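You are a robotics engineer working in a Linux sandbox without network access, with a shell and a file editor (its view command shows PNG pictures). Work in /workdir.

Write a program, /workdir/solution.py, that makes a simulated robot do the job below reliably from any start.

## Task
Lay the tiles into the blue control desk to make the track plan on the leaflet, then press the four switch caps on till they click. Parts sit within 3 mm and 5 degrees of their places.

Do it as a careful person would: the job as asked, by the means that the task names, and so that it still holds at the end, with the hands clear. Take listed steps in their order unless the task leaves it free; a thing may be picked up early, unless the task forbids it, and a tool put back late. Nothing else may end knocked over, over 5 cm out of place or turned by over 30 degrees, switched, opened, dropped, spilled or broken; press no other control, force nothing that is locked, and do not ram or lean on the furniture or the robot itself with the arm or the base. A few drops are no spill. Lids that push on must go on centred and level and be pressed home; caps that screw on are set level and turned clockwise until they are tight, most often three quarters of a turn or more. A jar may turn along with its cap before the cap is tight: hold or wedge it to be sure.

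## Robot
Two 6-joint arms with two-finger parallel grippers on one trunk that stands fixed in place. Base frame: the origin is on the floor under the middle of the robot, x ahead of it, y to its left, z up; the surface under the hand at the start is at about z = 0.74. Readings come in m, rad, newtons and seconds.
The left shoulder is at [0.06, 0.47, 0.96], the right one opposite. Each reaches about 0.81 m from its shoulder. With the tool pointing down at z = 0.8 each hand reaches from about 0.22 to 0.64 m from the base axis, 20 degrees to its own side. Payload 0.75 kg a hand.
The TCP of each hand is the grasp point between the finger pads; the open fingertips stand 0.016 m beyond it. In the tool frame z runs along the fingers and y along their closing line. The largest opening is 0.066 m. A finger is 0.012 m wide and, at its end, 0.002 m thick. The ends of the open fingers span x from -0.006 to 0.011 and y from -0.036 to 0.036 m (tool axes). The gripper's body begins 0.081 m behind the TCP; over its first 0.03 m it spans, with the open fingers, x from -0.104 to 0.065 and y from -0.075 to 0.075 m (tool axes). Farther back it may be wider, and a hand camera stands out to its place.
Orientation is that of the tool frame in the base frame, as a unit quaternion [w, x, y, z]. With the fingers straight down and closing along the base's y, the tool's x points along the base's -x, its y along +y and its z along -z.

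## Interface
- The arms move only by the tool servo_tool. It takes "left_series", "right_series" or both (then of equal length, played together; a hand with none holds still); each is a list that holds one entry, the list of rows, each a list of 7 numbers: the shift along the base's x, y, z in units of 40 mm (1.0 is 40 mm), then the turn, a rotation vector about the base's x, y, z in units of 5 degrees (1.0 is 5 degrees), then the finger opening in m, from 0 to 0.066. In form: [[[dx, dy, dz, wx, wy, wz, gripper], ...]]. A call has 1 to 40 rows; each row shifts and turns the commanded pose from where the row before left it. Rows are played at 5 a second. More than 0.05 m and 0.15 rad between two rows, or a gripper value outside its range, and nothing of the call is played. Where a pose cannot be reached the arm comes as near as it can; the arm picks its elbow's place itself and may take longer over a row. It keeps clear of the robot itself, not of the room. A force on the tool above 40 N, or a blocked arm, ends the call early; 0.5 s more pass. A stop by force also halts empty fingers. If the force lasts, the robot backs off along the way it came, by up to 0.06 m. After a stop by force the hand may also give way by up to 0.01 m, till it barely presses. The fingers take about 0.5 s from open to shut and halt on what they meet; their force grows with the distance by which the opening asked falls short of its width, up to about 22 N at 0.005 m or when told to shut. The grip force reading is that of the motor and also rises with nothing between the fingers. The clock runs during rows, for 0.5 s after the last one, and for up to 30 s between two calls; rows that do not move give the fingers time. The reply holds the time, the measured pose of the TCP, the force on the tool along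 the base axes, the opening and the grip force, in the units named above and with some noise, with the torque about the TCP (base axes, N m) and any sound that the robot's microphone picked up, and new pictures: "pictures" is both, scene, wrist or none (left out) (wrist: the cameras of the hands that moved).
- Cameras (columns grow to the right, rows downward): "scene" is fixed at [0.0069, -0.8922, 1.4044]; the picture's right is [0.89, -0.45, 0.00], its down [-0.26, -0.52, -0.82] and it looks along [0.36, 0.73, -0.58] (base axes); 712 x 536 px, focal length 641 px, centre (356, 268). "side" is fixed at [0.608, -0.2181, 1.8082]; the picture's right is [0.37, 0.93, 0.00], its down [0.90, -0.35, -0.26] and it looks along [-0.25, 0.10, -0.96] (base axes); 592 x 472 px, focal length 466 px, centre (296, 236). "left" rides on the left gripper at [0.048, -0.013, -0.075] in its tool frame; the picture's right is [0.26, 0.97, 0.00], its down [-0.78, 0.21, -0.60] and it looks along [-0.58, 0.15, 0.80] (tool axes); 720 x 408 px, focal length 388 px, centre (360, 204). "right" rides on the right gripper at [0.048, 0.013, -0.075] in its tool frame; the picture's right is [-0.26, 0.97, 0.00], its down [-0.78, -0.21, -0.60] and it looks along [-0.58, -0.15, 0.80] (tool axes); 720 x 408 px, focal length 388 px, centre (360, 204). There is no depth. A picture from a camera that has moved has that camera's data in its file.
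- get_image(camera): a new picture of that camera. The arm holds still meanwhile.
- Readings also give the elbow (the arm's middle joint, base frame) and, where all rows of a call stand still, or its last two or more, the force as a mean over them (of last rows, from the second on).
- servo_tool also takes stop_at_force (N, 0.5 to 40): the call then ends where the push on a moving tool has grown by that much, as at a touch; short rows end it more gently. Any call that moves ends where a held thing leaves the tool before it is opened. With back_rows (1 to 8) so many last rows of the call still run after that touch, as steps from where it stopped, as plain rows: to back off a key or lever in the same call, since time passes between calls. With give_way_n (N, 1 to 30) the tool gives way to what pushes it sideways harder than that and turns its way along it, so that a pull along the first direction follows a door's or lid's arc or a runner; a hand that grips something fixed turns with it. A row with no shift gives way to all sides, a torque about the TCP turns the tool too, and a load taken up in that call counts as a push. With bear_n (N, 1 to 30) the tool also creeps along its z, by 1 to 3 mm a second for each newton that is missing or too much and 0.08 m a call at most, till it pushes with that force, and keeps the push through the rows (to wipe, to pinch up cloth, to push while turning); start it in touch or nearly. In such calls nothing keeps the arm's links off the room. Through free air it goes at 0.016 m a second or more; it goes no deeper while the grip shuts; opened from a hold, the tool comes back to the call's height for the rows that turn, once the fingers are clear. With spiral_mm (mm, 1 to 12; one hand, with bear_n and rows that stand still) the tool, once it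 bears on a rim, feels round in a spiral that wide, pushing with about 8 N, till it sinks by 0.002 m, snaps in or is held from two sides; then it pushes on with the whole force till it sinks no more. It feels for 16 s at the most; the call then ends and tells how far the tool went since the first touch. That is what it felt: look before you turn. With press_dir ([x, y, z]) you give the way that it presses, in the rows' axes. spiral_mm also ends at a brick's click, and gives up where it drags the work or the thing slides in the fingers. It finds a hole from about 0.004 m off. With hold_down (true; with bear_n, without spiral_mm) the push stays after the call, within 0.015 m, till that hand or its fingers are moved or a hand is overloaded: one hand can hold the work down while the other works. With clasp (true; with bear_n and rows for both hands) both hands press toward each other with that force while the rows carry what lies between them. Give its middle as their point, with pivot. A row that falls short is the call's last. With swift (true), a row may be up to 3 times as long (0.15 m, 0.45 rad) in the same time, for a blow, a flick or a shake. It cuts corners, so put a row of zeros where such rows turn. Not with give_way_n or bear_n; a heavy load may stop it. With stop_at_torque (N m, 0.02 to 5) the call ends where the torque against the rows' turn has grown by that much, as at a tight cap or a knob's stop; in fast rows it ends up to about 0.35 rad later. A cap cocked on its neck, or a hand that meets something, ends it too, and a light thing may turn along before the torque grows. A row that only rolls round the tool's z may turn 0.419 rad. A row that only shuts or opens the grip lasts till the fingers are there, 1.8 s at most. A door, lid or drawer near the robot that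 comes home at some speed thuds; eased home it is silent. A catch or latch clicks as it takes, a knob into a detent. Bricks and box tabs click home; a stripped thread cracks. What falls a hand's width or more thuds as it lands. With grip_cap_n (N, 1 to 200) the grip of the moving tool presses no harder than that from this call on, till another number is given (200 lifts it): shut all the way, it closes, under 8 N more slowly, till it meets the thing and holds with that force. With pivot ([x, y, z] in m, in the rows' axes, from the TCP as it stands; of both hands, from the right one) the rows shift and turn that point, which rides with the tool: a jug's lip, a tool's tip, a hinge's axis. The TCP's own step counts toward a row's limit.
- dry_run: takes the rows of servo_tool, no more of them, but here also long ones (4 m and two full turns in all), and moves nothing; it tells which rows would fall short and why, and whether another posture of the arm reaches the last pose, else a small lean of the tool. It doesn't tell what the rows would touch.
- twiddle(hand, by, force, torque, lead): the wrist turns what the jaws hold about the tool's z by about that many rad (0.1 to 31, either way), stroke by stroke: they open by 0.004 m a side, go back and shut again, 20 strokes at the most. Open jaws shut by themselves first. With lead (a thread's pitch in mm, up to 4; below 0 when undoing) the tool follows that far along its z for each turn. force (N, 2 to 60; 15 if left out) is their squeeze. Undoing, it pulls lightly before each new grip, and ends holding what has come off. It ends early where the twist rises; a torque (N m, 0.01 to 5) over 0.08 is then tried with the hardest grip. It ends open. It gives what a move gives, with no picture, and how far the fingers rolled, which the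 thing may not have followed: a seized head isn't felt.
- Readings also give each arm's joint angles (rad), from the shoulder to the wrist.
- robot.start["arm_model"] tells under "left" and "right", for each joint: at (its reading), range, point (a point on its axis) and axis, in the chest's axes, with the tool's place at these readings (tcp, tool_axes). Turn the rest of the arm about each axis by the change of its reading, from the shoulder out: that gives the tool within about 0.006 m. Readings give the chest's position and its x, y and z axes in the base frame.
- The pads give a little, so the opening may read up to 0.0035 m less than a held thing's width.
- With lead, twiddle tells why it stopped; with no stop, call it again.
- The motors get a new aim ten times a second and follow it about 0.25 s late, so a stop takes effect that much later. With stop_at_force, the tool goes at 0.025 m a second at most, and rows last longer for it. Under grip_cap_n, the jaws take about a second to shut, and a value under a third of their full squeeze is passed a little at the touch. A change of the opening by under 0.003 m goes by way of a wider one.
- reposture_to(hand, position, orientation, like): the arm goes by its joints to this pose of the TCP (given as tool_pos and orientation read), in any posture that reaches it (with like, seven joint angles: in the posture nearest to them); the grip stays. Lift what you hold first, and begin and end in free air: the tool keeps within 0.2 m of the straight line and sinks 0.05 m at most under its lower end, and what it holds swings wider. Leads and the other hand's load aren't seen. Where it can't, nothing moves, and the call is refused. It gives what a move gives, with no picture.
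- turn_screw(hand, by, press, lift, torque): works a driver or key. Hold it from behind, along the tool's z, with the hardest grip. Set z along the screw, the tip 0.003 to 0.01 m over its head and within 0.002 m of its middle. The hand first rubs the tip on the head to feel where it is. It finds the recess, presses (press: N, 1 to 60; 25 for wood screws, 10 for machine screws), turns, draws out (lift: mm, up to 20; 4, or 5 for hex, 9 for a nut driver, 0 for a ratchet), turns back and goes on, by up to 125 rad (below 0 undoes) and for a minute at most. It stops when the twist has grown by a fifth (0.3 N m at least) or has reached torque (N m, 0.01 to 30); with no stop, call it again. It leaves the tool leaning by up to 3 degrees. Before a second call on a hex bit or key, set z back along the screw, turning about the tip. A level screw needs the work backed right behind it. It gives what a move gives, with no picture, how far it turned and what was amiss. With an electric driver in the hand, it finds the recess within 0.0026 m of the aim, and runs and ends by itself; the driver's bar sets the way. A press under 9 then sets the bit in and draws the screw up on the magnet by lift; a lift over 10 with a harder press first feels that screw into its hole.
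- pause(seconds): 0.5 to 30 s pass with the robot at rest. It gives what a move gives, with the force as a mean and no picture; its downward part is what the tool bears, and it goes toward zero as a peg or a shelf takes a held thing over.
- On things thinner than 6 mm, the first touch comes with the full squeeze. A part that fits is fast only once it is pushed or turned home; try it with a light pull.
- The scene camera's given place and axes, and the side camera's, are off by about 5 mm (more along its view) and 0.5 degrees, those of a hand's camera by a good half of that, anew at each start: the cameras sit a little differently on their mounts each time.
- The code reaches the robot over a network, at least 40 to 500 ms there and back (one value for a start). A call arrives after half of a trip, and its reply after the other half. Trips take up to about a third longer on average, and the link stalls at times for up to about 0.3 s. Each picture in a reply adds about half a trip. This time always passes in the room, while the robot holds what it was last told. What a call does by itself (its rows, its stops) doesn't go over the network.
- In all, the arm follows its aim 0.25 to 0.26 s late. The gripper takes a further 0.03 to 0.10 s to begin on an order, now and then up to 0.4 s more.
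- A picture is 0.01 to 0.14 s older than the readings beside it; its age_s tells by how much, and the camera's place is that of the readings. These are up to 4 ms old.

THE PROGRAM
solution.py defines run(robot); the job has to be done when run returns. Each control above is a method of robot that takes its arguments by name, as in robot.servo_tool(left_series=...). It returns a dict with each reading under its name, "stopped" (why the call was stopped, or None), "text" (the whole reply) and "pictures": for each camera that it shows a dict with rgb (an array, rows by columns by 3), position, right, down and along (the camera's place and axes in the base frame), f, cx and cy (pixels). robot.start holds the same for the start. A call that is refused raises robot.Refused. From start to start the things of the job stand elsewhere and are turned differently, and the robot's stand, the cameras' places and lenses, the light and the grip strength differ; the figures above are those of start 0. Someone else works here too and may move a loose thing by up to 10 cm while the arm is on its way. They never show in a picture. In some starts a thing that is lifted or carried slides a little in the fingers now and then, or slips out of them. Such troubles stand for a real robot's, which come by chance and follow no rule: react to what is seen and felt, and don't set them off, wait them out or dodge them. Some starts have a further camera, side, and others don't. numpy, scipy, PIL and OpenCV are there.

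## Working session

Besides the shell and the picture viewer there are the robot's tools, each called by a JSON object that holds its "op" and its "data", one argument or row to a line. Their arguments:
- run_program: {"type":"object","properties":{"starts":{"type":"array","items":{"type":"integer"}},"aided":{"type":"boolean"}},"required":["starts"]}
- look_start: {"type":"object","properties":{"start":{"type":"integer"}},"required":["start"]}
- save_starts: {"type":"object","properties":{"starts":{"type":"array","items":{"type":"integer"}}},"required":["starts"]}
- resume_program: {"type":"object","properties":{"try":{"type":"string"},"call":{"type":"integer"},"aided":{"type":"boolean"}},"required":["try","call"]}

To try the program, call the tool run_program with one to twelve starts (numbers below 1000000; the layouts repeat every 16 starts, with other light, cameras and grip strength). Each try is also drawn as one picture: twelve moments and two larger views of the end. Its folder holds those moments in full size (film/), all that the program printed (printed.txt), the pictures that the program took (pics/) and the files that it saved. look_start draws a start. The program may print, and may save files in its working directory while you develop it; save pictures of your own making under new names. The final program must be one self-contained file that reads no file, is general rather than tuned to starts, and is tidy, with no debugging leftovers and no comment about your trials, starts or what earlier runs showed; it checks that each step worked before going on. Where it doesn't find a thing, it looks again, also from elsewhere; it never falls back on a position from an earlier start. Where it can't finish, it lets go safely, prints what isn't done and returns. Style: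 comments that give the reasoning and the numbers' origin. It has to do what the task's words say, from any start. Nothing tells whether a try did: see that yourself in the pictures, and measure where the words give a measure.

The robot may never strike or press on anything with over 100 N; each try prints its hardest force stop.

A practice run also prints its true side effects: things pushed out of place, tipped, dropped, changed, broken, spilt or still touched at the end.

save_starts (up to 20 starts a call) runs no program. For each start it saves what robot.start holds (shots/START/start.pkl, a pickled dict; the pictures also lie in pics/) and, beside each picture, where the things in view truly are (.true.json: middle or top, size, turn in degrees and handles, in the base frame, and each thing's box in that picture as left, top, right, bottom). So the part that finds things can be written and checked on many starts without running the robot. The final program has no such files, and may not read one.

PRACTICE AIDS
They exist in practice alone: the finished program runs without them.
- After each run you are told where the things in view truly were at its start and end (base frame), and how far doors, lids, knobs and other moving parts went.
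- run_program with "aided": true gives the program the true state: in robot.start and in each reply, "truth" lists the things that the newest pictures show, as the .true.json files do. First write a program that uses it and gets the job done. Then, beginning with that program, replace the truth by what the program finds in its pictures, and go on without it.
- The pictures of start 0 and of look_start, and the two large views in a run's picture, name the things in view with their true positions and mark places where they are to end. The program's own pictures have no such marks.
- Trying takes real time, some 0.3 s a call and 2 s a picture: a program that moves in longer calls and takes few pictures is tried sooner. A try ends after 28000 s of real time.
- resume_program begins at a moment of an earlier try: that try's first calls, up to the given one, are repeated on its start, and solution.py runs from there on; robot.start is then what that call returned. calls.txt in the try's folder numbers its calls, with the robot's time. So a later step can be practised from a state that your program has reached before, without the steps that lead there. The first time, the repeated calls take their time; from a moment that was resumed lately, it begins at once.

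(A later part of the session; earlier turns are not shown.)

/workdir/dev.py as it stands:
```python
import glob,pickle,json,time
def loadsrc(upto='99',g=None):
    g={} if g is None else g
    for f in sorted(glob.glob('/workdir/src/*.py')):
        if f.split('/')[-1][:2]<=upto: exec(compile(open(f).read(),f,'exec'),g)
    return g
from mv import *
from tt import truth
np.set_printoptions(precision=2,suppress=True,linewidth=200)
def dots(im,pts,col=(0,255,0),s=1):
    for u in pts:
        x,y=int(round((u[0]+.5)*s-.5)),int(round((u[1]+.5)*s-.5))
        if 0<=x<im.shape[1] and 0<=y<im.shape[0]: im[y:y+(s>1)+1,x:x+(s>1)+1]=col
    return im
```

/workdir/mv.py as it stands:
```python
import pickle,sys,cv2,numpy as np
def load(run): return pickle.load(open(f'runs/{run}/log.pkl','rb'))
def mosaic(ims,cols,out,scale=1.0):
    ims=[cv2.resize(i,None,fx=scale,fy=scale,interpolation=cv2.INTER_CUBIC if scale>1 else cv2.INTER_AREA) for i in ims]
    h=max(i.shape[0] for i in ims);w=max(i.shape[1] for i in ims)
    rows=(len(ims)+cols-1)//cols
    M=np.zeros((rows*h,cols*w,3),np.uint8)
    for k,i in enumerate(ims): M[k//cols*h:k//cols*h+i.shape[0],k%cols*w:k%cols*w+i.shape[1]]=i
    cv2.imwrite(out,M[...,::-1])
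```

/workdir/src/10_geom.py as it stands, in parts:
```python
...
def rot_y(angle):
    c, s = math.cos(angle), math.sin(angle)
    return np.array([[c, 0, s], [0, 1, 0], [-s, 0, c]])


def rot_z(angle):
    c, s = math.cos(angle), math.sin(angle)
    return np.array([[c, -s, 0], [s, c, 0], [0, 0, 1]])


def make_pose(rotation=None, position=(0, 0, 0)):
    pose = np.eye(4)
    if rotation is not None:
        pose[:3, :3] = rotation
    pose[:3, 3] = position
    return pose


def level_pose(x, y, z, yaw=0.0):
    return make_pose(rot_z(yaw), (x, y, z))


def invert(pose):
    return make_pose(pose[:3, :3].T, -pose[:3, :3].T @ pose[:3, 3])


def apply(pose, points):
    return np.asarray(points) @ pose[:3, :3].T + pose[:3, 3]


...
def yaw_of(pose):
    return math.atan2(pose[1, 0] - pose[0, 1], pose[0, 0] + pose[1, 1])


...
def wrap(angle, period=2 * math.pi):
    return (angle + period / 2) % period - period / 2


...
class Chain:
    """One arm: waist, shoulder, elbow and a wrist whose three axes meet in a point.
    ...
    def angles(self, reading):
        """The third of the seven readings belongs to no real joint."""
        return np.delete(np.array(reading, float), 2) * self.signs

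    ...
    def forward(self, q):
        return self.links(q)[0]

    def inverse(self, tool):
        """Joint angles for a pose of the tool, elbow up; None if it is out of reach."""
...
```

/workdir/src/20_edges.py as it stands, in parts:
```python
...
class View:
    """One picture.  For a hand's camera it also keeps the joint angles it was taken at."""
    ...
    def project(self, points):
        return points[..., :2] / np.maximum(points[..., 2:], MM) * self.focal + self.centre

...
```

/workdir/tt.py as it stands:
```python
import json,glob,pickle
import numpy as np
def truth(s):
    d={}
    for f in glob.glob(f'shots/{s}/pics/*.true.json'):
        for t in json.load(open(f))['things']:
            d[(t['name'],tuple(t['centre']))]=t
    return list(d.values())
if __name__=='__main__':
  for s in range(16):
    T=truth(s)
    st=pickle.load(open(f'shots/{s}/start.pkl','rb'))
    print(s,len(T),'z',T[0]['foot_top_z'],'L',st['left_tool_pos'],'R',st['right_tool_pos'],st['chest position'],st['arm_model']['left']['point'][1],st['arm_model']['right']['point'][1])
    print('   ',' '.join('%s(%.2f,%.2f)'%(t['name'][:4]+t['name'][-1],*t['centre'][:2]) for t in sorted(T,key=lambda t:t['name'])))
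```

View /workdir/start0/pics/000_scene.png

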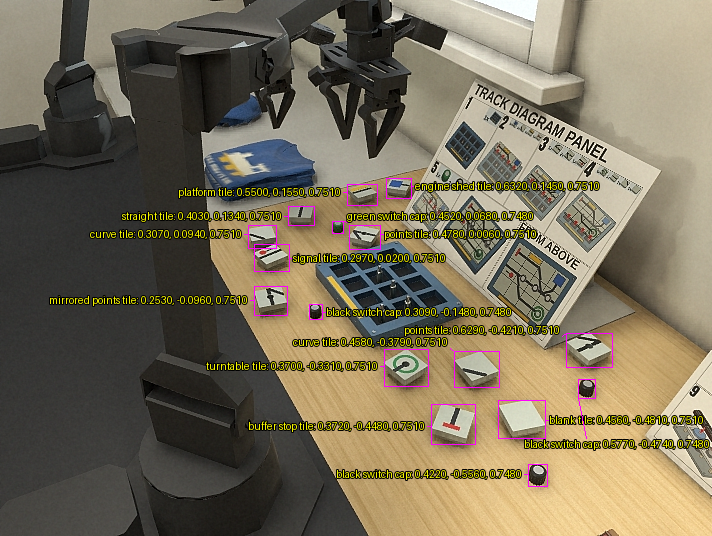

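```bash
cd /workdir && python3 -c "
from dev import *
L=load('002_start0')
print([ (e['tag'],list(e['r'].get('pictures',{}))) for e in L])
d={e['tag']:e for e in L}
print(d['tile']['r']['text'])
print(d['tile']['r']['truth'][:2])
mosaic([d[t]['r']['pictures'][d[t]['h']]['rgb'] for t in ('tile','low','desktop','g45')],2,'v/a.png')
"; cat shots/0/pics/*scene*.true.json | head -60
```

```text
[('', []), ('desk', ['scene', 'right']), ('null', []), ('null', []), ('desk2', ['right']), ('desk3', ['right']), ('desktop', ['right']), ('leaf1', ['right']), ('leaf2', ['right']), ('leaf3', ['right']), ('leaf4', ['right']), ('leaf5', ['right']), ('', []), ('tile', ['right']), ('g45', ['right']), ('g20', ['right']), ('g0', ['right']), ('', []), ('low', ['scene', 'right'])]
time_s: 22.5
left_tool_pos: [0.3011, 0.2979, 1.0526]
left_orientation: [-0.002, -0.002, 1.0, -0.003]
left_wrist_force: [3.1, -1.8, 0.2]
left_wrist_torque: [0.04, -0.04, -0.02]
left_gripper_width: 0.066
left_grip_force: 0.1
left_joint angles: [0.616, -0.208, 0.0, 1.824, 0.007, 1.525, 0.62]
left_elbow: [0.0571, 0.472, 1.2661]
right_tool_pos: [0.3701, -0.332, 0.816]
right_orientation: [0.004, -0.104, 0.995, 0.006]
right_wrist_force: [2.3, 0.8, 3.7]
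right_wrist_torque: [-0.1, 0.2, -0.04]
right_gripper_width: 0.066
right_grip_force: 0.0
right_joint angles: [0.415, 0.255, 0.0, 2.138, 0.012, 0.74, 0.197]
right_elbow: [0.1821, -0.4161, 1.2352]
right joints allow a turn about the tool's z of: [2.793, -3.142]
chest position: [0.0001, -0.0, 0.9601]
chest axes: [[1.0, 0.0, 0.0], [0.0, 1.0, 0.0], [0.0, 0.0, 1.0]]
[{'name': 'buffer stop tile', 'centre': [0.372, -0.448, 0.751], 'size': [0.045, 0.045, 0.022], 'yaw': -139.0, 'tilt': 0, 'foot_top_z': [0.74, 0.762]}, {'name': 'platform tile', 'centre': [0.55, 0.155, 0.751], 'size': [0.045, 0.045, 0.022], 'yaw': 4.0, 'tilt': 0, 'foot_top_z': [0.74, 0.762]}]
{"time_s": 0.0, "things": [{"name": "buffer stop tile", "centre": [0.372, -0.448, 0.751], "size": [0.045, 0.045, 0.022], "yaw": -139.0, "tilt": 0, "foot_top_z": [0.74, 0.762], "box": [431, 404, 475, 444]}, {"name": "platform tile", "centre": [0.55, 0.155, 0.751], "size": [0.045, 0.045, 0.022], "yaw": 4.0, "tilt": 0, "foot_top_z": [0.74, 0.762], "box": [347, 184, 377, 205]}, {"name": "curve tile", "centre": [0.458, -0.379, 0.751], "size": [0.045, 0.045, 0.022], "yaw": 88.0, "tilt": 0, "foot_top_z": [0.74, 0.762], "box": [454, 351, 499, 387]}, {"name": "engine shed tile", "centre": [0.632, 0.145, 0.751], "size": [0.045, 0.045, 0.022], "yaw": 136.0, "tilt": 0, "foot_top_z": [0.74, 0.762], "box": [386, 178, 411, 198]}, {"name": "signal tile", "centre": [0.297, 0.02, 0.751], "size": [0.045, 0.045, 0.022], "yaw": -169.0, "tilt": 0, "foot_top_z": [0.74, 0.762], "box": [254, 244, 289, 271]}, {"name": "points tile", "centre": [0.629, -0.421, 0.751], "size": [0.045, 0.045, 0.022], "yaw": -179.0, "tilt": 0, "foot_top_z": [0.74, 0.762], "box": [566, 333, 612, 367]}, {"name": "points tile", "centre": [0.478, 0.006, 0.751], "size": [0.045, 0.045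, 0.022], "yaw": -49.0, "tilt": 0, "foot_top_z": [0.74, 0.762], "box": [349, 225, 380, 249]}, {"name": "mirrored points tile", "centre": [0.253, -0.096, 0.751], "size": [0.045, 0.045, 0.022], "yaw": -100.0, "tilt": 0, "foot_top_z": [0.74, 0.762], "box": [254, 286, 287, 315]}, {"name": "blank tile", "centre": [0.456, -0.481, 0.751], "size": [0.045, 0.045, 0.022], "yaw": 76.0, "tilt": 0, "foot_top_z": [0.74, 0.762], "box": [498, 400, 545, 438]}, {"name": "curve tile", "centre": [0.307, 0.094, 0.751], "size": [0.045, 0.045, 0.022], "yaw": 80.0, "tilt": 0, "foot_top_z": [0.74, 0.762], "box": [248, 225, 276, 248]}, {"name": "straight tile", "centre": [0.403, 0.134, 0.751], "size": [0.045, 0.045, 0.022], "yaw": -120.0, "tilt": 0, "foot_top_z": [0.74, 0.762], "box": [288, 206, 314, 225]}, {"name": "turntable tile", "centre": [0.37, -0.331, 0.751], "size": [0.045, 0.045, 0.022], "yaw": 12.0, "tilt": 0, "foot_top_z": [0.74, 0.762], "box": [384, 349, 428, 386]}, {"name": "black switch cap", "centre": [0.309, -0.148, 0.748], "size": [0.02, 0.02, 0.016], "yaw": -178.0, "tilt": 0, "foot_top_z": [0.74, 0.756], "box": [309, 304, 322, 319]}, {"name": "black switch cap", "centre": [0.422, -0.556, 0.748], "size": [0.02, 0.02, 0.016], "yaw": 11.0, "tilt": 0, "foot_top_z": [0.74, 0.756], "box": [528, 464, 547, 486]}, {"name": "black switch cap", "centre": [0.577, -0.474, 0.748], "size": [0.02, 0.02, 0.016], "yaw": 151.0, "tilt": 0, "foot_top_z": [0.74, 0.756], "box": [578, 379, 595, 398]}, {"name": "green switch cap", "centre": [0.452, 0.068, 0.748], "size": [0.02, 0.02, 0.016], "yaw": -103.0, "tilt": 0, "foot_top_z": [0.74, 0.756], "box": [332, 221, 343, 233]}]}
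```

View /workdir/v/a.png

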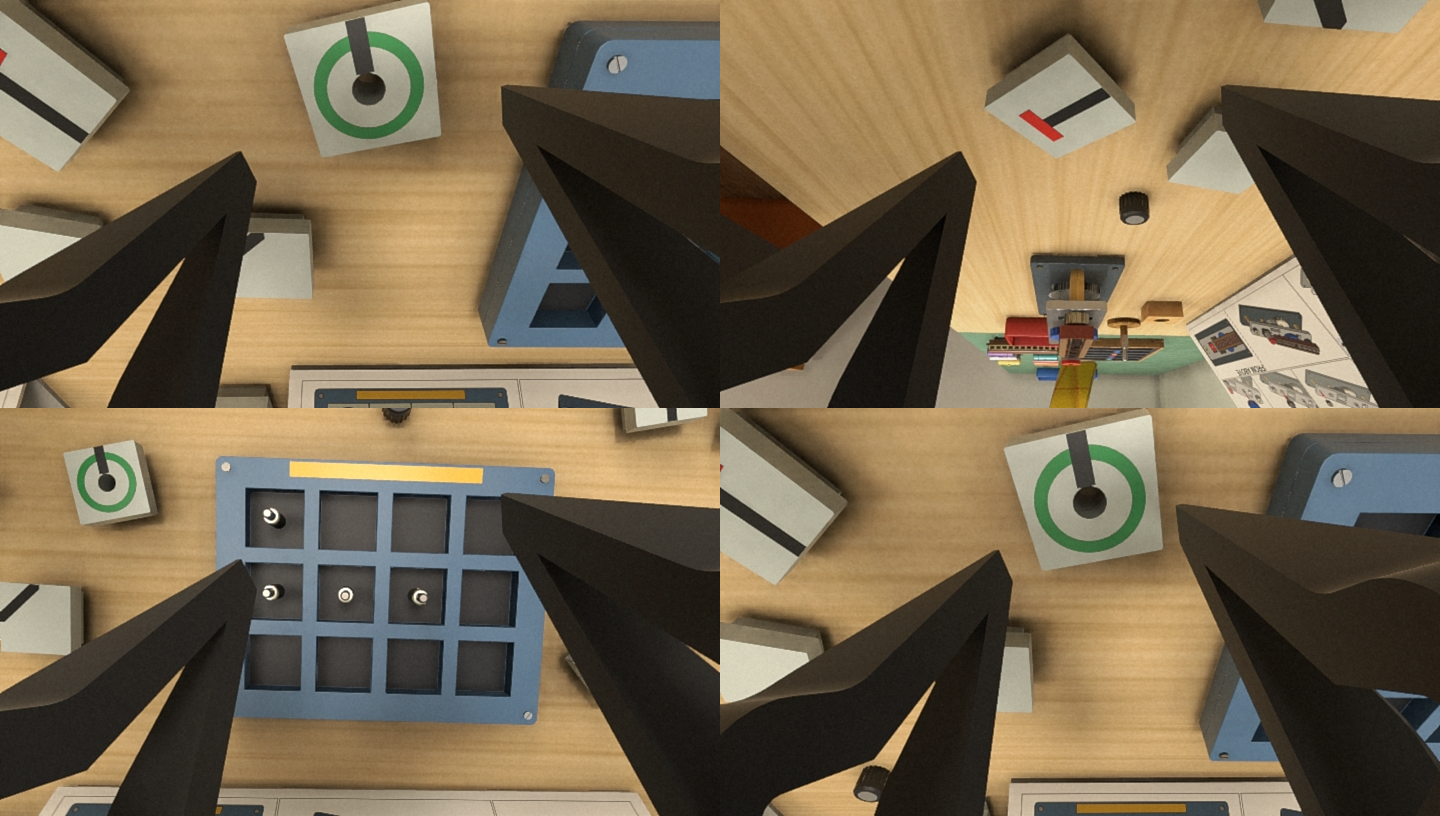

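```bash
cd /workdir && cat > t2.py <<'E'
from dev import *
loadsrc('20',globals())
DD=pickle.load(open('v/desks.pkl','rb'))
DOWN=np.diag([-1.,1,-1])
def mintilt(ch,p,yaw,free=False):
    for t in range(0,70,2):
        for k in (np.arange(0,360,15) if free else (0,90,180,270)):
            T=make_pose(rot_z(yaw+k*DEG)@rot_y(t*DEG)@DOWN,p)
            w=T[:3,3]-T[:3,2]*ch.hand-ch.shoulder
            if np.linalg.norm(w)<0.592: return t
    return 99
for s in range(16):
    st=pickle.load(open(f'shots/{s}/start.pkl','rb'))
    C={h:Chain(st,h) for h in HANDS};D=DD[s]
    if s==0:
        for h in HANDS:
            q=C[h].angles(st[h+'_joint angles']);T=C[h].forward(q);print(T[:3,3]*1000,st[h+'_tool_pos'],(C[h].inverse(T)-q),C[h].crank,C[h].low,C[h].high,C[h].shoulder)
    D=level_pose(*D[:3,3],wrap(yaw_of(D)+90*DEG,math.pi)-90*DEG)
    print(s,'desk',D[:2,3],round(yaw_of(D)/DEG,1),'cells',' '.join('%d/%d'%tuple(mintilt(C[h],apply(D,[(c-1.5)*PITCH,(1-r)*PITCH,0.02]),yaw_of(D)) for h in HANDS) for r in range(3) for c in range(4)))
    print('     tiles',' '.join('%d/%d'%tuple(mintilt(C[h],[*t['centre'][:2],0.77],t['yaw']*DEG,'cap' in t['name']) for h in HANDS)+('c' if 'cap' in t['name'] else '') for t in sorted(truth(s),key=lambda t:t['centre'][1])))
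E
python3 t2.py
```

```text
[341.62  88.42 998.66] [0.3413, 0.088, 0.9987] [ 0.  0. -0. -0.  0.  0.] 0.1958146192341284 [-3.05 -1.82  0.03 -3.05 -1.83 -3.05] [3.05 1.22 3.11 3.05 2.2  3.05] [0.06 0.47 0.96]
[ 356.95 -217.34 1067.47] [0.3568, -0.2173, 1.0674] [ 0. -0.  0. -0. -0. -0.] 0.19601474983525213 [-3.05 -1.82  0.03 -3.05 -1.83 -3.05] [3.05 1.22 3.11 3.05 2.2  3.05] [ 0.06 -0.47  0.96]
0 desk [ 0.44 -0.15] -90.1 cells 48/0 99/0 99/0 99/0 30/0 48/0 99/0 99/0 20/0 34/0 54/0 99/0
     tiles 99/0c 99/0 99/0c 99/0 99/0 99/0 99/0 22/0c 2/0 10/14 0/0 0/22c 0/8 0/32 20/99 0/99
1 desk [ 0.38 -0.11] -90.3 cells 16/0 30/0 46/0 99/0 6/0 20/0 34/0 52/0 0/0 12/0 24/0 40/0
     tiles 99/0 99/0 99/0 99/0c 99/0 99/0c 99/0 0/0 0/10c 0/4 0/16c 0/60 0/22 0/99 6/99 0/99
2 desk [ 0.44 -0.05] -89.3 cells 12/22 26/8 42/0 99/0 0/10 14/0 28/0 44/0 0/0 4/0 18/0 32/0
     tiles 99/0 99/2 99/0c 99/0c 99/0 99/0 62/0 10/0 54/8c 0/0 0/38 0/16c 0/38 0/99 8/99 0/99
3 desk [0.44 0.01] -90.0 cells 0/44 8/28 20/14 36/0 0/30 0/14 8/2 22/0 0/18 0/6 0/0 12/0
     tiles 99/0c 99/0c 99/0 64/0 99/0 99/0 0/0 0/0 0/36 0/99 0/99 0/46 0/99c 0/99 12/99c 0/99
4 desk [ 0.39 -0.06] -90.0 cells 2/6 14/0 28/0 46/0 0/0 4/0 18/0 32/0 0/0 0/0 10/0 24/0
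     tiles 99/0c 99/0 99/0 99/0 99/0 99/0 99/0c 30/0 0/6 0/38 0/26 10/99c 0/99 0/99 22/99 0/50c
5 desk [ 0.49 -0.1 ] -90.2 cells 48/22 99/10 99/0 99/0 28/8 46/0 99/0 99/0 16/0 30/0 46/0 99/0
     tiles 99/0 99/0 99/0c 99/8 99/0 99/0 99/0c 36/0 14/0 0/0 4/24c 14/44 0/30 4/99c 0/99 0/99
6 desk [ 0.49 -0.06] -90.2 cells 30/42 50/24 99/10 99/0 14/22 28/10 46/0 99/0 2/10 16/0 30/0 46/0
     tiles 99/0 99/0c 99/0 99/0 99/0 99/0 12/0 56/30c 0/0 0/28c 6/64 0/99 0/64 0/99 0/99 30/99c
7 desk [ 0.44 -0.  ] -90.2 cells 0/38 12/24 26/10 42/0 0/24 0/10 14/0 28/0 0/14 0/2 4/0 16/0
     tiles 99/0 99/0c 99/8 99/0 99/0 42/0c 99/0 14/0 0/0 0/0c 0/58 0/99 0/48 18/99 0/99c 8/99
8 desk [ 0.48 -0.16] -90.2 cells 99/6 99/0 99/0 99/0 52/0 99/0 99/0 99/0 34/0 52/0 99/0 99/0
     tiles 99/0c 99/0 99/0c 99/0 99/0 99/20 99/0 99/0 66/0 8/0 0/10 18/34 0/0 0/64 0/24c 18/99c
9 desk [ 0.38 -0.17] -89.9 cells 32/0 50/0 99/0 99/0 22/0 36/0 58/0 99/0 14/0 28/0 44/0 99/0
     tiles 99/0 99/0 99/0c 99/0 99/0 99/0 62/0c 34/0 12/0 26/8c 2/2 0/0 0/36 0/20c 0/18 0/66
10 desk [ 0.43 -0.11] -90.2 cells 30/4 46/0 99/0 99/0 16/0 30/0 48/0 99/0 6/0 20/0 34/0 54/0
     tiles 99/0c 99/0 99/0c 99/0 99/0 99/0 99/0 36/0 12/0 0/4 0/20c 4/99c 0/44 0/20 14/99 20/99
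11 desk [ 0.43 -0.11] -89.8 cells 28/6 44/0 99/0 99/0 14/0 28/0 46/0 99/0 6/0 18/0 32/0 52/0
     tiles 99/0 99/0c 99/0 99/0 99/0 64/0 38/0 99/0c 4/0 4/34 0/8 0/20c 20/99c 0/99 0/44 16/99
12 desk [ 0.49 -0.  ] -89.8 cells 14/99 28/46 48/26 99/12 0/42 14/26 28/12 44/0 0/28 0/14 14/0 28/0
     tiles 99/0 99/0 99/0 99/0c 99/0 46/0 56/0c 22/34c 0/0 0/14 0/36 0/99 0/99c 0/99 0/99 24/99
13 desk [ 0.38 -0.05] -90.0 cells 0/8 12/0 26/0 40/0 0/0 2/0 16/0 30/0 0/0 0/0 8/0 20/0
     tiles 99/0 99/10 99/0c 99/0c 99/0 99/0 56/0 0/0 0/0 0/54 0/22 0/14c 0/50c 0/48 0/99 0/99
14 desk [ 0.49 -0.06] -90.0 cells 30/38 50/22 99/8 99/0 14/22 28/8 46/0 99/0 2/8 16/0 30/0 48/0
     tiles 99/0 99/0 99/0 99/0 99/0 99/0c 99/8c 30/0 0/0 0/32 8/99 0/99 0/99 0/99 12/99c 0/99c
15 desk [ 0.43 -0.1 ] -89.7 cells 26/6 42/0 99/0 99/0 14/0 28/0 44/0 99/0 4/0 18/0 32/0 50/0
     tiles 99/0 99/0c 99/16 99/0 99/0 99/0 99/0 10/0c 0/0 0/20 0/32c 0/40 32/99c 0/30 0/99 0/99
```

```bash
cd /workdir && cat e4.py e5.py an8.py an9.py; cut -c1-150 runs/005_start0/dbg.txt | head -70; python3 an9.py | head -90
```

```text
def run(robot):
    LOG.append(dict(tag='start',h='',r=robot.start))
    a=Arm(robot,'right'); b=Arm(robot,'left')
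    a.goq(tag='first');a.goq(tag='second')
    b.go([0.24,0.30,1.0],DOWN)
    a.go([0.40,-0.18,0.84],DOWN,hold=2)
    q=a.qc.copy()
    s=np.array([1,2.5,-2,1,1,1])*0.001
    for sg,n in ((1,14),(-1,28),(1,14)):
        for i in range(n): a.goq(a.qc+sg*s,tag='small')
    for g in (0.04,0.02,0.0,0.066,0.04,0.066): a.goq(g=g,hold=3,tag='grip')
    for i in range(5):
        a.go([0.40,-0.18,0.86],DOWN,n=3,tag='up')
        a.go([0.40,-0.18,0.84],DOWN,n=3,tag='down')
    for i in range(4):
        a.go([0.30,-0.35,0.90],rz(50)@DOWN,tag='away',hold=2)
        a.go([0.40,-0.18,0.84],DOWN,tag='back',hold=2)
    for i in range(5):
        a.go([0.40,-0.18,0.86],DOWN,n=3,tag='up')
        a.go([0.40,-0.18,0.84],DOWN,n=10,tag='downslow')
    dump()
def run(robot):
    a=Arm(robot,'right'); b=Arm(robot,'left')
    b.go([0.24,0.30,1.0],DOWN)
    a.go([0.48,-0.47,0.84],DOWN,hold=2)
    def raw(v,tag,n=1):
        r=robot.servo_tool(right_series=[[[v[0]/40,v[1]/40,v[2]/40,v[3]*0.011459,v[4]*0.011459,v[5]*0.011459,0.066]]*n])
        LOG.append(dict(tag=tag,h='right',v=np.array(v)*n,r=r))
    for i in range(12): raw([0]*6,'x')
    for i in range(12): raw([0.01*(-1)**i,0,0,0,0,0],'x')
    for i in range(12): raw([0,0,0,0,0,0.05*(-1)**i],'x')
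    for sg in (1,-1):
        for i in range(20): raw([0.3*sg,0.3*sg,0,0,0,0],'x')
    for sg in (1,-1):
        for i in range(15): raw([0,0,0,0,0,sg],'x')
    for sg in (1,-1):
        for i in range(15): raw([-0.2*sg,0,0,0,sg,0],'x')
    dump()
from mv import *; from kin import *; from plot import *
L=[l for l in load('005_start0') if l['tag']=='small']
k=Kin('right');h='right'
Q=np.array([k.read(l['r'][h+'_joint angles']) for l in L])*1000;QC=np.array([l['qc'] for l in L])*1000
T=[]
for l in L:
    r=l['r'];q=k.read(r[h+'_joint angles']);p,R,J,pt,ax=k.fk(q,True)
    F=np.array(r[h+'_wrist_force']);M=np.array(r[h+'_wrist_torque'])
    T.append([np.cross(pt[3]-pt[j],F)@ax[j]+M@ax[j] for j in range(6)])
T=np.array(T);x=np.arange(len(Q))
ims=[panel([(x,Q[:,j]-Q[0,j]),(x,QC[:,j]-Q[0,j])],f'j{j}',h=220) for j in range(6)]
ims+=[panel([((QC-Q)[:,j],T[:,j])],f'j{j} tau vs dq',h=220) for j in range(6)]
mosaic(ims,3,'v/a.png')
from mv import *; from kin import *; from plot import *
L=[l for l in load('006_start0') if l['tag']=='x']
k=Kin('right');h='right'
Q=np.array([k.read(l['r'][h+'_joint angles']) for l in L])*1000;V=np.cumsum([l['v'] for l in L],0)
p,R,J,pt,ax=k.fk(Q[0]/1000,True);QC=V@np.linalg.inv(J).T
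P=np.array([l['r'][h+'_tool_pos'] for l in L])*1000
T=[]
for l in L:
    r=l['r']
    F=np.array(r[h+'_wrist_force']);M=np.array(r[h+'_wrist_torque'])
    T.append([np.cross(pt[3]-pt[j],F)@ax[j]+M@ax[j] for j in range(6)])
T=np.array(T);x=np.arange(len(Q))
ims=[panel([(x,Q[:,j]-Q[0,j]),(x,QC[:,j]),(x,-T[:,j]*[5,5,5,20,10,20][j])],f'j{j}',h=260,w=750) for j in range(6)]
ims+=[panel([(x,P[:,j]-P[0,j]),(x,V[:,j])],f'p{j}',h=260,w=750) for j in range(2)]
mosaic(ims,2,'v/a.png')
first r 0.8 lag [0. 0. 0. 1. 1. 0.] F [1.0, 1.6, 0.7] 0.066  
second r 1.7 lag [0. 0. 0. 1. 1. 0.] F [1.5, 0.3, 0.1] 0.066  
 l 3.5 lag [  2.   7.  10.   0. -12.   2.] F [4.6, -4.4, 2.5] 0.066  
 r 5.8 lag [-3.  8.  3.  0. -8. -1.] F [0.6, 2.1, 4.5] 0.066  
small r 6.6 lag [-2.  7.  1.  1. -2.  0.] F [1.4, 1.4, 4.1] 0.066  
small r 7.5 lag [-1. 10. -4.  2. -1.  1.] F [2.4, 1.7, 3.0] 0.066  
small r 8.3 lag [ 0. 12. -6.  3.  2.  2.] F [1.8, 1.3, 3.6] 0.066  
small r 9.2 lag [ 1. 15. -8.  1.  3.  3.] F [0.1, -0.8, 3.8] 0.066  
small r 10.0 lag [  2.  15. -10.   2.   4.   4.] F [0.7, 0.9, 3.5] 0.066  
small r 10.9 lag [  3.  16. -14.   3.   9.   5.] F [1.9, 1.4, 3.3] 0.066  
small r 11.7 lag [  4.  15. -18.   2.  10.   6.] F [-1.9, -1.5, 1.9] 0.066  
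small r 12.5 lag [  5.  16. -20.   1.  11.   5.] F [-5.7, -4.0, 1.5] 0.066  
small r 13.4 lag [  5.  15. -20.   2.  12.   6.] F [-4.8, -5.1, 1.6] 0.066  
small r 14.2 lag [  4.  18. -22.   3.  13.   6.] F [-3.6, -2.9, 2.4] 0.066  
small r 15.1 lag [  3.  13. -22.   2.   8.   7.] F [-7.4, -7.2, 0.8] 0.066  
small r 15.9 lag [  4.  14. -22.   3.   9.   8.] F [-7.5, -7.1, 0.4] 0.066  
small r 16.8 lag [  3.  16. -24.   4.  10.   7.] F [-3.3, -2.9, 2.6] 0.066  
small r 17.6 lag [  4.  19. -26.   0.  11.   3.] F [-2.7, -2.6, 2.1] 0.066  
small r 18.5 lag [  3.  16. -24.  -1.  10.   2.] F [-2.9, -2.4, 1.9] 0.066  
small r 19.3 lag [  2.  14. -21.  -2.   9.   1.] F [-5.3, -5.1, 0.1] 0.066  
small r 20.2 lag [  1.  11. -19.  -3.   8.   0.] F [-1.3, -1.0, 0.2] 0.066  
small r 21.0 lag [  0.   9. -17.  -4.   7.  -1.] F [0.1, 0.1, -0.2] 0.066  
small r 21.9 lag [ -1.   6. -15.  -5.   6.  -2.] F [0.1, 0.9, -0.9] 0.066  
small r 22.7 lag [ -2.   4. -13.  -6.   5.  -3.] F [-0.7, 1.2, -1.4] 0.066  
small r 23.8 lag [ -3.   1. -11.   2.   6.  -1.] F [5.0, 5.1, -0.2] 0.066  
small r 24.6 lag [ -2.  -1. -14.   1.   9.   0.] F [7.0, 5.2, -0.5] 0.066  
small r 25.4 lag [ -3.  -4. -12.  -2.   8.   1.] F [5.4, 5.5, -1.5] 0.066  
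small r 26.3 lag [ -4.  -6. -10.  -3.   7.   0.] F [5.5, 6.0, -2.2] 0.066  
small r 27.1 lag [ 0. -9. -8. -4.  6.  2.] F [7.8, 6.4, -4.4] 0.066  
small r 28.0 lag [-1. -9. -8.  0.  5. -1.] F [9.0, 8.5, -3.3] 0.066  
small r 28.8 lag [ -2. -12.  -7.  -1.   4.  -2.] F [7.5, 7.1, -3.0] 0.066  
small r 29.7 lag [ -3. -13.  -7.  -2.   3.  -3.] F [9.3, 8.8, -3.8] 0.066  
small r 30.5 lag [ -4.  -9. -14.  -3.   7.  -4.] F [8.7, 7.1, -3.6] 0.066  
small r 31.4 lag [ -3.  -9. -14.  -4.   6.  -5.] F [8.8, 8.9, -2.8] 0.066  
small r 32.2 lag [ -4. -12. -12.  -5.   5.  -6.] F [5.9, 6.0, -4.1] 0.066  
small r 33.0 lag [ -1. -10. -10.  -6.   4.  -3.] F [8.3, 6.1, -3.5] 0.066  
small r 33.9 lag [ -1. -13.  -9.  -7.   3.  -2.] F [8.9, 8.0, -3.8] 0.066  
small r 34.8 lag [ -2. -12. -13.  -6.   9.  -3.] F [7.5, 7.0, -2.6] 0.066  
small r 35.6 lag [ -3. -13. -11.  -7.   8.  -3.] F [6.6, 5.6, -4.3] 0.066  
small r 36.6 lag [ -2. -12.  -9.  -6.   7.   0.] F [7.9, 6.3, -4.8] 0.066  
small r 37.5 lag [ -3. -15.  -8.  -6.   6.   2.] F [6.5, 6.2, -5.2] 0.066  
small r 38.3 lag [ -2. -10. -13.  -7.   8.   3.] F [8.5, 7.3, -2.9] 0.066  
small r 39.2 lag [ -1.  -8. -11.  -8.   7.   4.] F [8.9, 7.1, -3.1] 0.066  
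small r 40.0 lag [ -2. -10. -11.  -9.   6.   5.] F [7.7, 6.8, -3.8] 0.066  
small r 40.9 lag [ -2. -13.  -9. -10.   5.   4.] F [7.5, 6.5, -4.2] 0.066  
small r 41.7 lag [ -3. -13.  -7.  -9.   4.   4.] F [7.4, 6.1, -5.2] 0.066  
small r 42.6 lag [ 0. -9. -9. -6.  5.  5.] F [6.4, 5.9, -4.0] 0.066  
small r 43.4 lag [  1.  -6. -13.  -3.   6.   6.] F [7.3, 5.8, -2.2] 0.066  
small r 44.2 lag [  2.  -4. -15.  -2.   7.   4.] F [5.5, 3.8, -2.0] 0.066  
small r 45.1 lag [  1.  -1. -17.  -1.   8.   5.] F [5.5, 3.7, -1.1] 0.066  
small r 45.9 lag [  2.   1. -19.  -0.   9.   4.] F [1.3, 1.8, -0.1] 0.066  
small r 46.8 lag [  3.   4. -21.  -1.  10.   5.] F [1.6, 0.8, -2.6] 0.066  
small r 47.6 lag [  3.   6. -23.   0.  11.   6.] F [1.4, 0.5, -0.4] 0.066  
small r 48.5 lag [  4.   9. -25.   1.  12.   7.] F [1.7, 0.4, -0.2] 0.066  
small r 49.3 lag [  3.  11. -27.   2.  13.   5.] F [-5.0, -5.0, -0.8] 0.066  
small r 50.2 lag [  4.  14. -27.   3.  14.   6.] F [-6.4, -4.8, 0.0] 0.066  
small r 51.1 lag [  3.  14. -24.  -3.  12.   5.] F [-7.2, -6.7, 0.2] 0.066  
small r 52.0 lag [  4.  15. -26.  -2.  13.   4.] F [-6.2, -5.6, 1.2] 0.066  
small r 52.8 lag [  3.  17. -28.  -1.  14.   3.] F [-4.7, -4.7, 1.2] 0.066  
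small r 53.8 lag [  4.  14. -21.  -2.   6.   3.] F [-1.9, -2.8, 0.5] 0.066  
grip r 55.4 lag [  3.  14. -21.  -2.   8.  -1.] F [-3.0, -3.8, 1.6] 0.04  
grip r 57.1 lag [  3.  14. -21.  -2.   8.   1.] F [-2.5, -3.2, 0.6] 0.02  
grip r 58.7 lag [  3.  14. -21.  -2.  10.  -1.] F [2.0, 1.3, 1.8] 0.0  
grip r 60.6 lag [  3.  14. -21.  -2.  10.   1.] F [0.5, -0.5, 1.7] 0.066  
grip r 62.2 lag [  3.  12. -21.  -2.  10.  -1.] F [0.7, -0.9, 2.4] 0.04  
grip r 63.9 lag [  3.  12. -21.  -2.  11.  -1.] F [-0.4, 1.1, 2.2] 0.066  
up r 65.1 lag [  3. -11. -25.  -2.  16.  -3.] F [1.2, -0.1, -6.3] 0.066  
down r 66.4 lag [  3.  20. -16.  -2.   8.  -3.] F [1.3, 1.2, 3.7] 0.066  
up r 67.6 lag [  3.  -9. -31.  -2.  17.  -3.] F [0.1, -0.7, -6.6] 0.066  
down r 68.9 lag [  3.  19. -14.  -2.   8.  -4.] F [1.3, 0.6, 4.0] 0.066  
```

```bash
cd /workdir && cat an10.py | head -50; cat > t3.py <<'E'
from dev import *
loadsrc('20',globals())
def nominal_mount(hand):
    s=1 if hand=='left' else -1
    axes=np.array([(0.2567*s,0.9665,0),(-0.7753,0.206*s,-0.597),(-0.577,0.153*s,0.802)]).T
    return make_pose(Rotation.from_matrix(axes).as_matrix(),np.array([48.2,-12.9*s,-75])*MM)
def outline(w,s):
    P=np.array([(-32,9,-74),(-1.05,0,16),(8.8,0,16),(8.8,2.1,16),(19,23.6,-34),(23,27,-41),(23,70,-41),(-32,70,-74)])
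    return (P*MM+[0,w/2,0])*[1,s,1]
L=load('002_start0');d={e['tag']:e for e in L};ims=[]
E=[d[t] for t in ('tile','g45','g20','g0')]+[e for e in load('004_start3') if e['tag'] in('l0','l2')]
for e in E:
    h=e['h'];v=View(e['r']['pictures'][h]);im=e['r']['pictures'][h]['rgb'].copy()
    for s in (1,-1):
        u=v.project(apply(invert(nominal_mount(h)),outline(e['r'][h+'_gripper_width'],s)))
        cv2.polylines(im,[u.round().astype(np.int32)],True,(0,255,0),1)
    ims.append(im)
mosaic(ims,2,'v/a.png')
E
python3 t3.py
```

```text
from mv import *; from ef import *; from kin import *
from scipy.optimize import least_squares
np.set_printoptions(precision=2,suppress=True,linewidth=200)
C={}
for h in ('left','right'):
    v=[]
    for s in range(16):
        st=pickle.load(open(f'shots/{s}/start.pkl','rb'));am=st['arm_model'][h]
        k=Kin(h);v.append(lg(inv(T(*k.fk(k.read(am['at']))[::-1]))@camT(st['pictures'][h])))
    C[h]=ex(np.mean(v,0));print(h,np.mean(v,0)*1000,np.std(v,0)*1000);print(C[h][:3].T*1000)
data=[]
for run in ['004_start%d'%s for s in (3,6,8,10,12,15)]:
    L=load(run)
    for h in C:
        ps=[l['r']['pictures'][h] for l in L if h in l['r']['pictures']]
        p=dict(ps[0]);p['rgb']=np.mean([q['rgb'] for q in ps],0);data.append((h,len(data),p,0.066))
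L={l['tag']:l for l in load('002_start0')};n=len(data)
for t,w in (('tile',.066),('g45',.045),('g20',.02)): data.append(('right',n,L[t]['r']['pictures']['right'],w))
def model(x,w):
    xa,xb,t,s1,s2,s3,s4,zs,g=x;E=[]
    for sg in (1,-1):
        A=np.array([xa,sg*(w*500+g),16+zs])/1000;B=np.array([xb,sg*(w*500+g),16])/1000;O=A+[0,sg*t/1000,0]
        for a,b,n in ((O+np.array([s3,sg*s4,-1])*.025,O,20),(A,B,12),(B,B+np.array([-s1,sg*s2,-1])*.03,20)):
            if sg<0: a,b=b,a
            s=np.linspace(.12,.88,n)[:,None];E.append(np.hstack([a+s*(b-a),np.tile(np.r_[(b-a)/np.linalg.norm(b-a),np.ones(3)*SG/3],(n,1))]))
    return np.vstack(E)
x=np.array([7,-5,2,0.05,0,0.3,0.5,0,0.]);SG=1
p=data[-3][2]
for u in ((240,151),(256,181),(502,86),(503,125)):
    d=C['right'][:3,:3]@[(u[0]-359.5)/387.5,(u[1]-203.5)/387.5,1];c=C['right'][:3,3];print((c+d*(0.016-c[2])/d[2])*1000)
for u,y in (((225,380),-.033),((640,390),.033),((700,98),.048),((100,235),-.048)):
    d=C['right'][:3,:3]@[(u[0]-359.5)/387.5,(u[1]-203.5)/387.5,1];c=C['right'][:3,3];print((c+d*(y-c[1])/d[1])*1000)
# silhouette distance transforms for a coarse start
m=np.zeros((n+1,6));DT=[]
from scipy import ndimage as ni
for h,i,p,w in data:
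    g=p['rgb'].mean(2);d=ni.binary_opening(g<0.55*np.median(g[:70]),iterations=1)
    lab,_=ni.label(d);d=np.isin(lab,[a for a in np.unique(lab[-1]) if a]);DT.append(ni.distance_transform_edt(~d)-ni.distance_transform_edt(d))
def res0(z):
    o=[ni.map_coordinates(dt,proj(p,ap(inv(C[h]@ex(z[9+6*i:15+6*i]/1000)),model(z[:9],w)[:,:3])).T[::-1],order=1,mode='nearest') for (h,i,p,w),dt in zip(data,DT)]
    return np.r_[np.concatenate(o),z[9:]/np.tile([3,3,3,5,5,5],n+1),(z[:9]-x)*[.1,.1,3,.1,.1,.1,.1,.3,1]]
z=least_squares(res0,np.r_[x,m.ravel()],loss='soft_l1',diff_step=None).x;print(z[:9])
for it in range(2):
    ms=[]
    for h,i,p,w in data:
        best=None
        for SG in (1,-1):
            u,nn,d,ok,X=measure(p,p['rgb'].astype(np.float32),model(z[:9],w),inv(C[h]@ex(z[9+6*i:15+6*i]/1000)),3)
            if best is None or ok.sum()>best[2].sum(): best=(u+nn*d[:,None],nn,ok,SG)
        ms.append(best)
```

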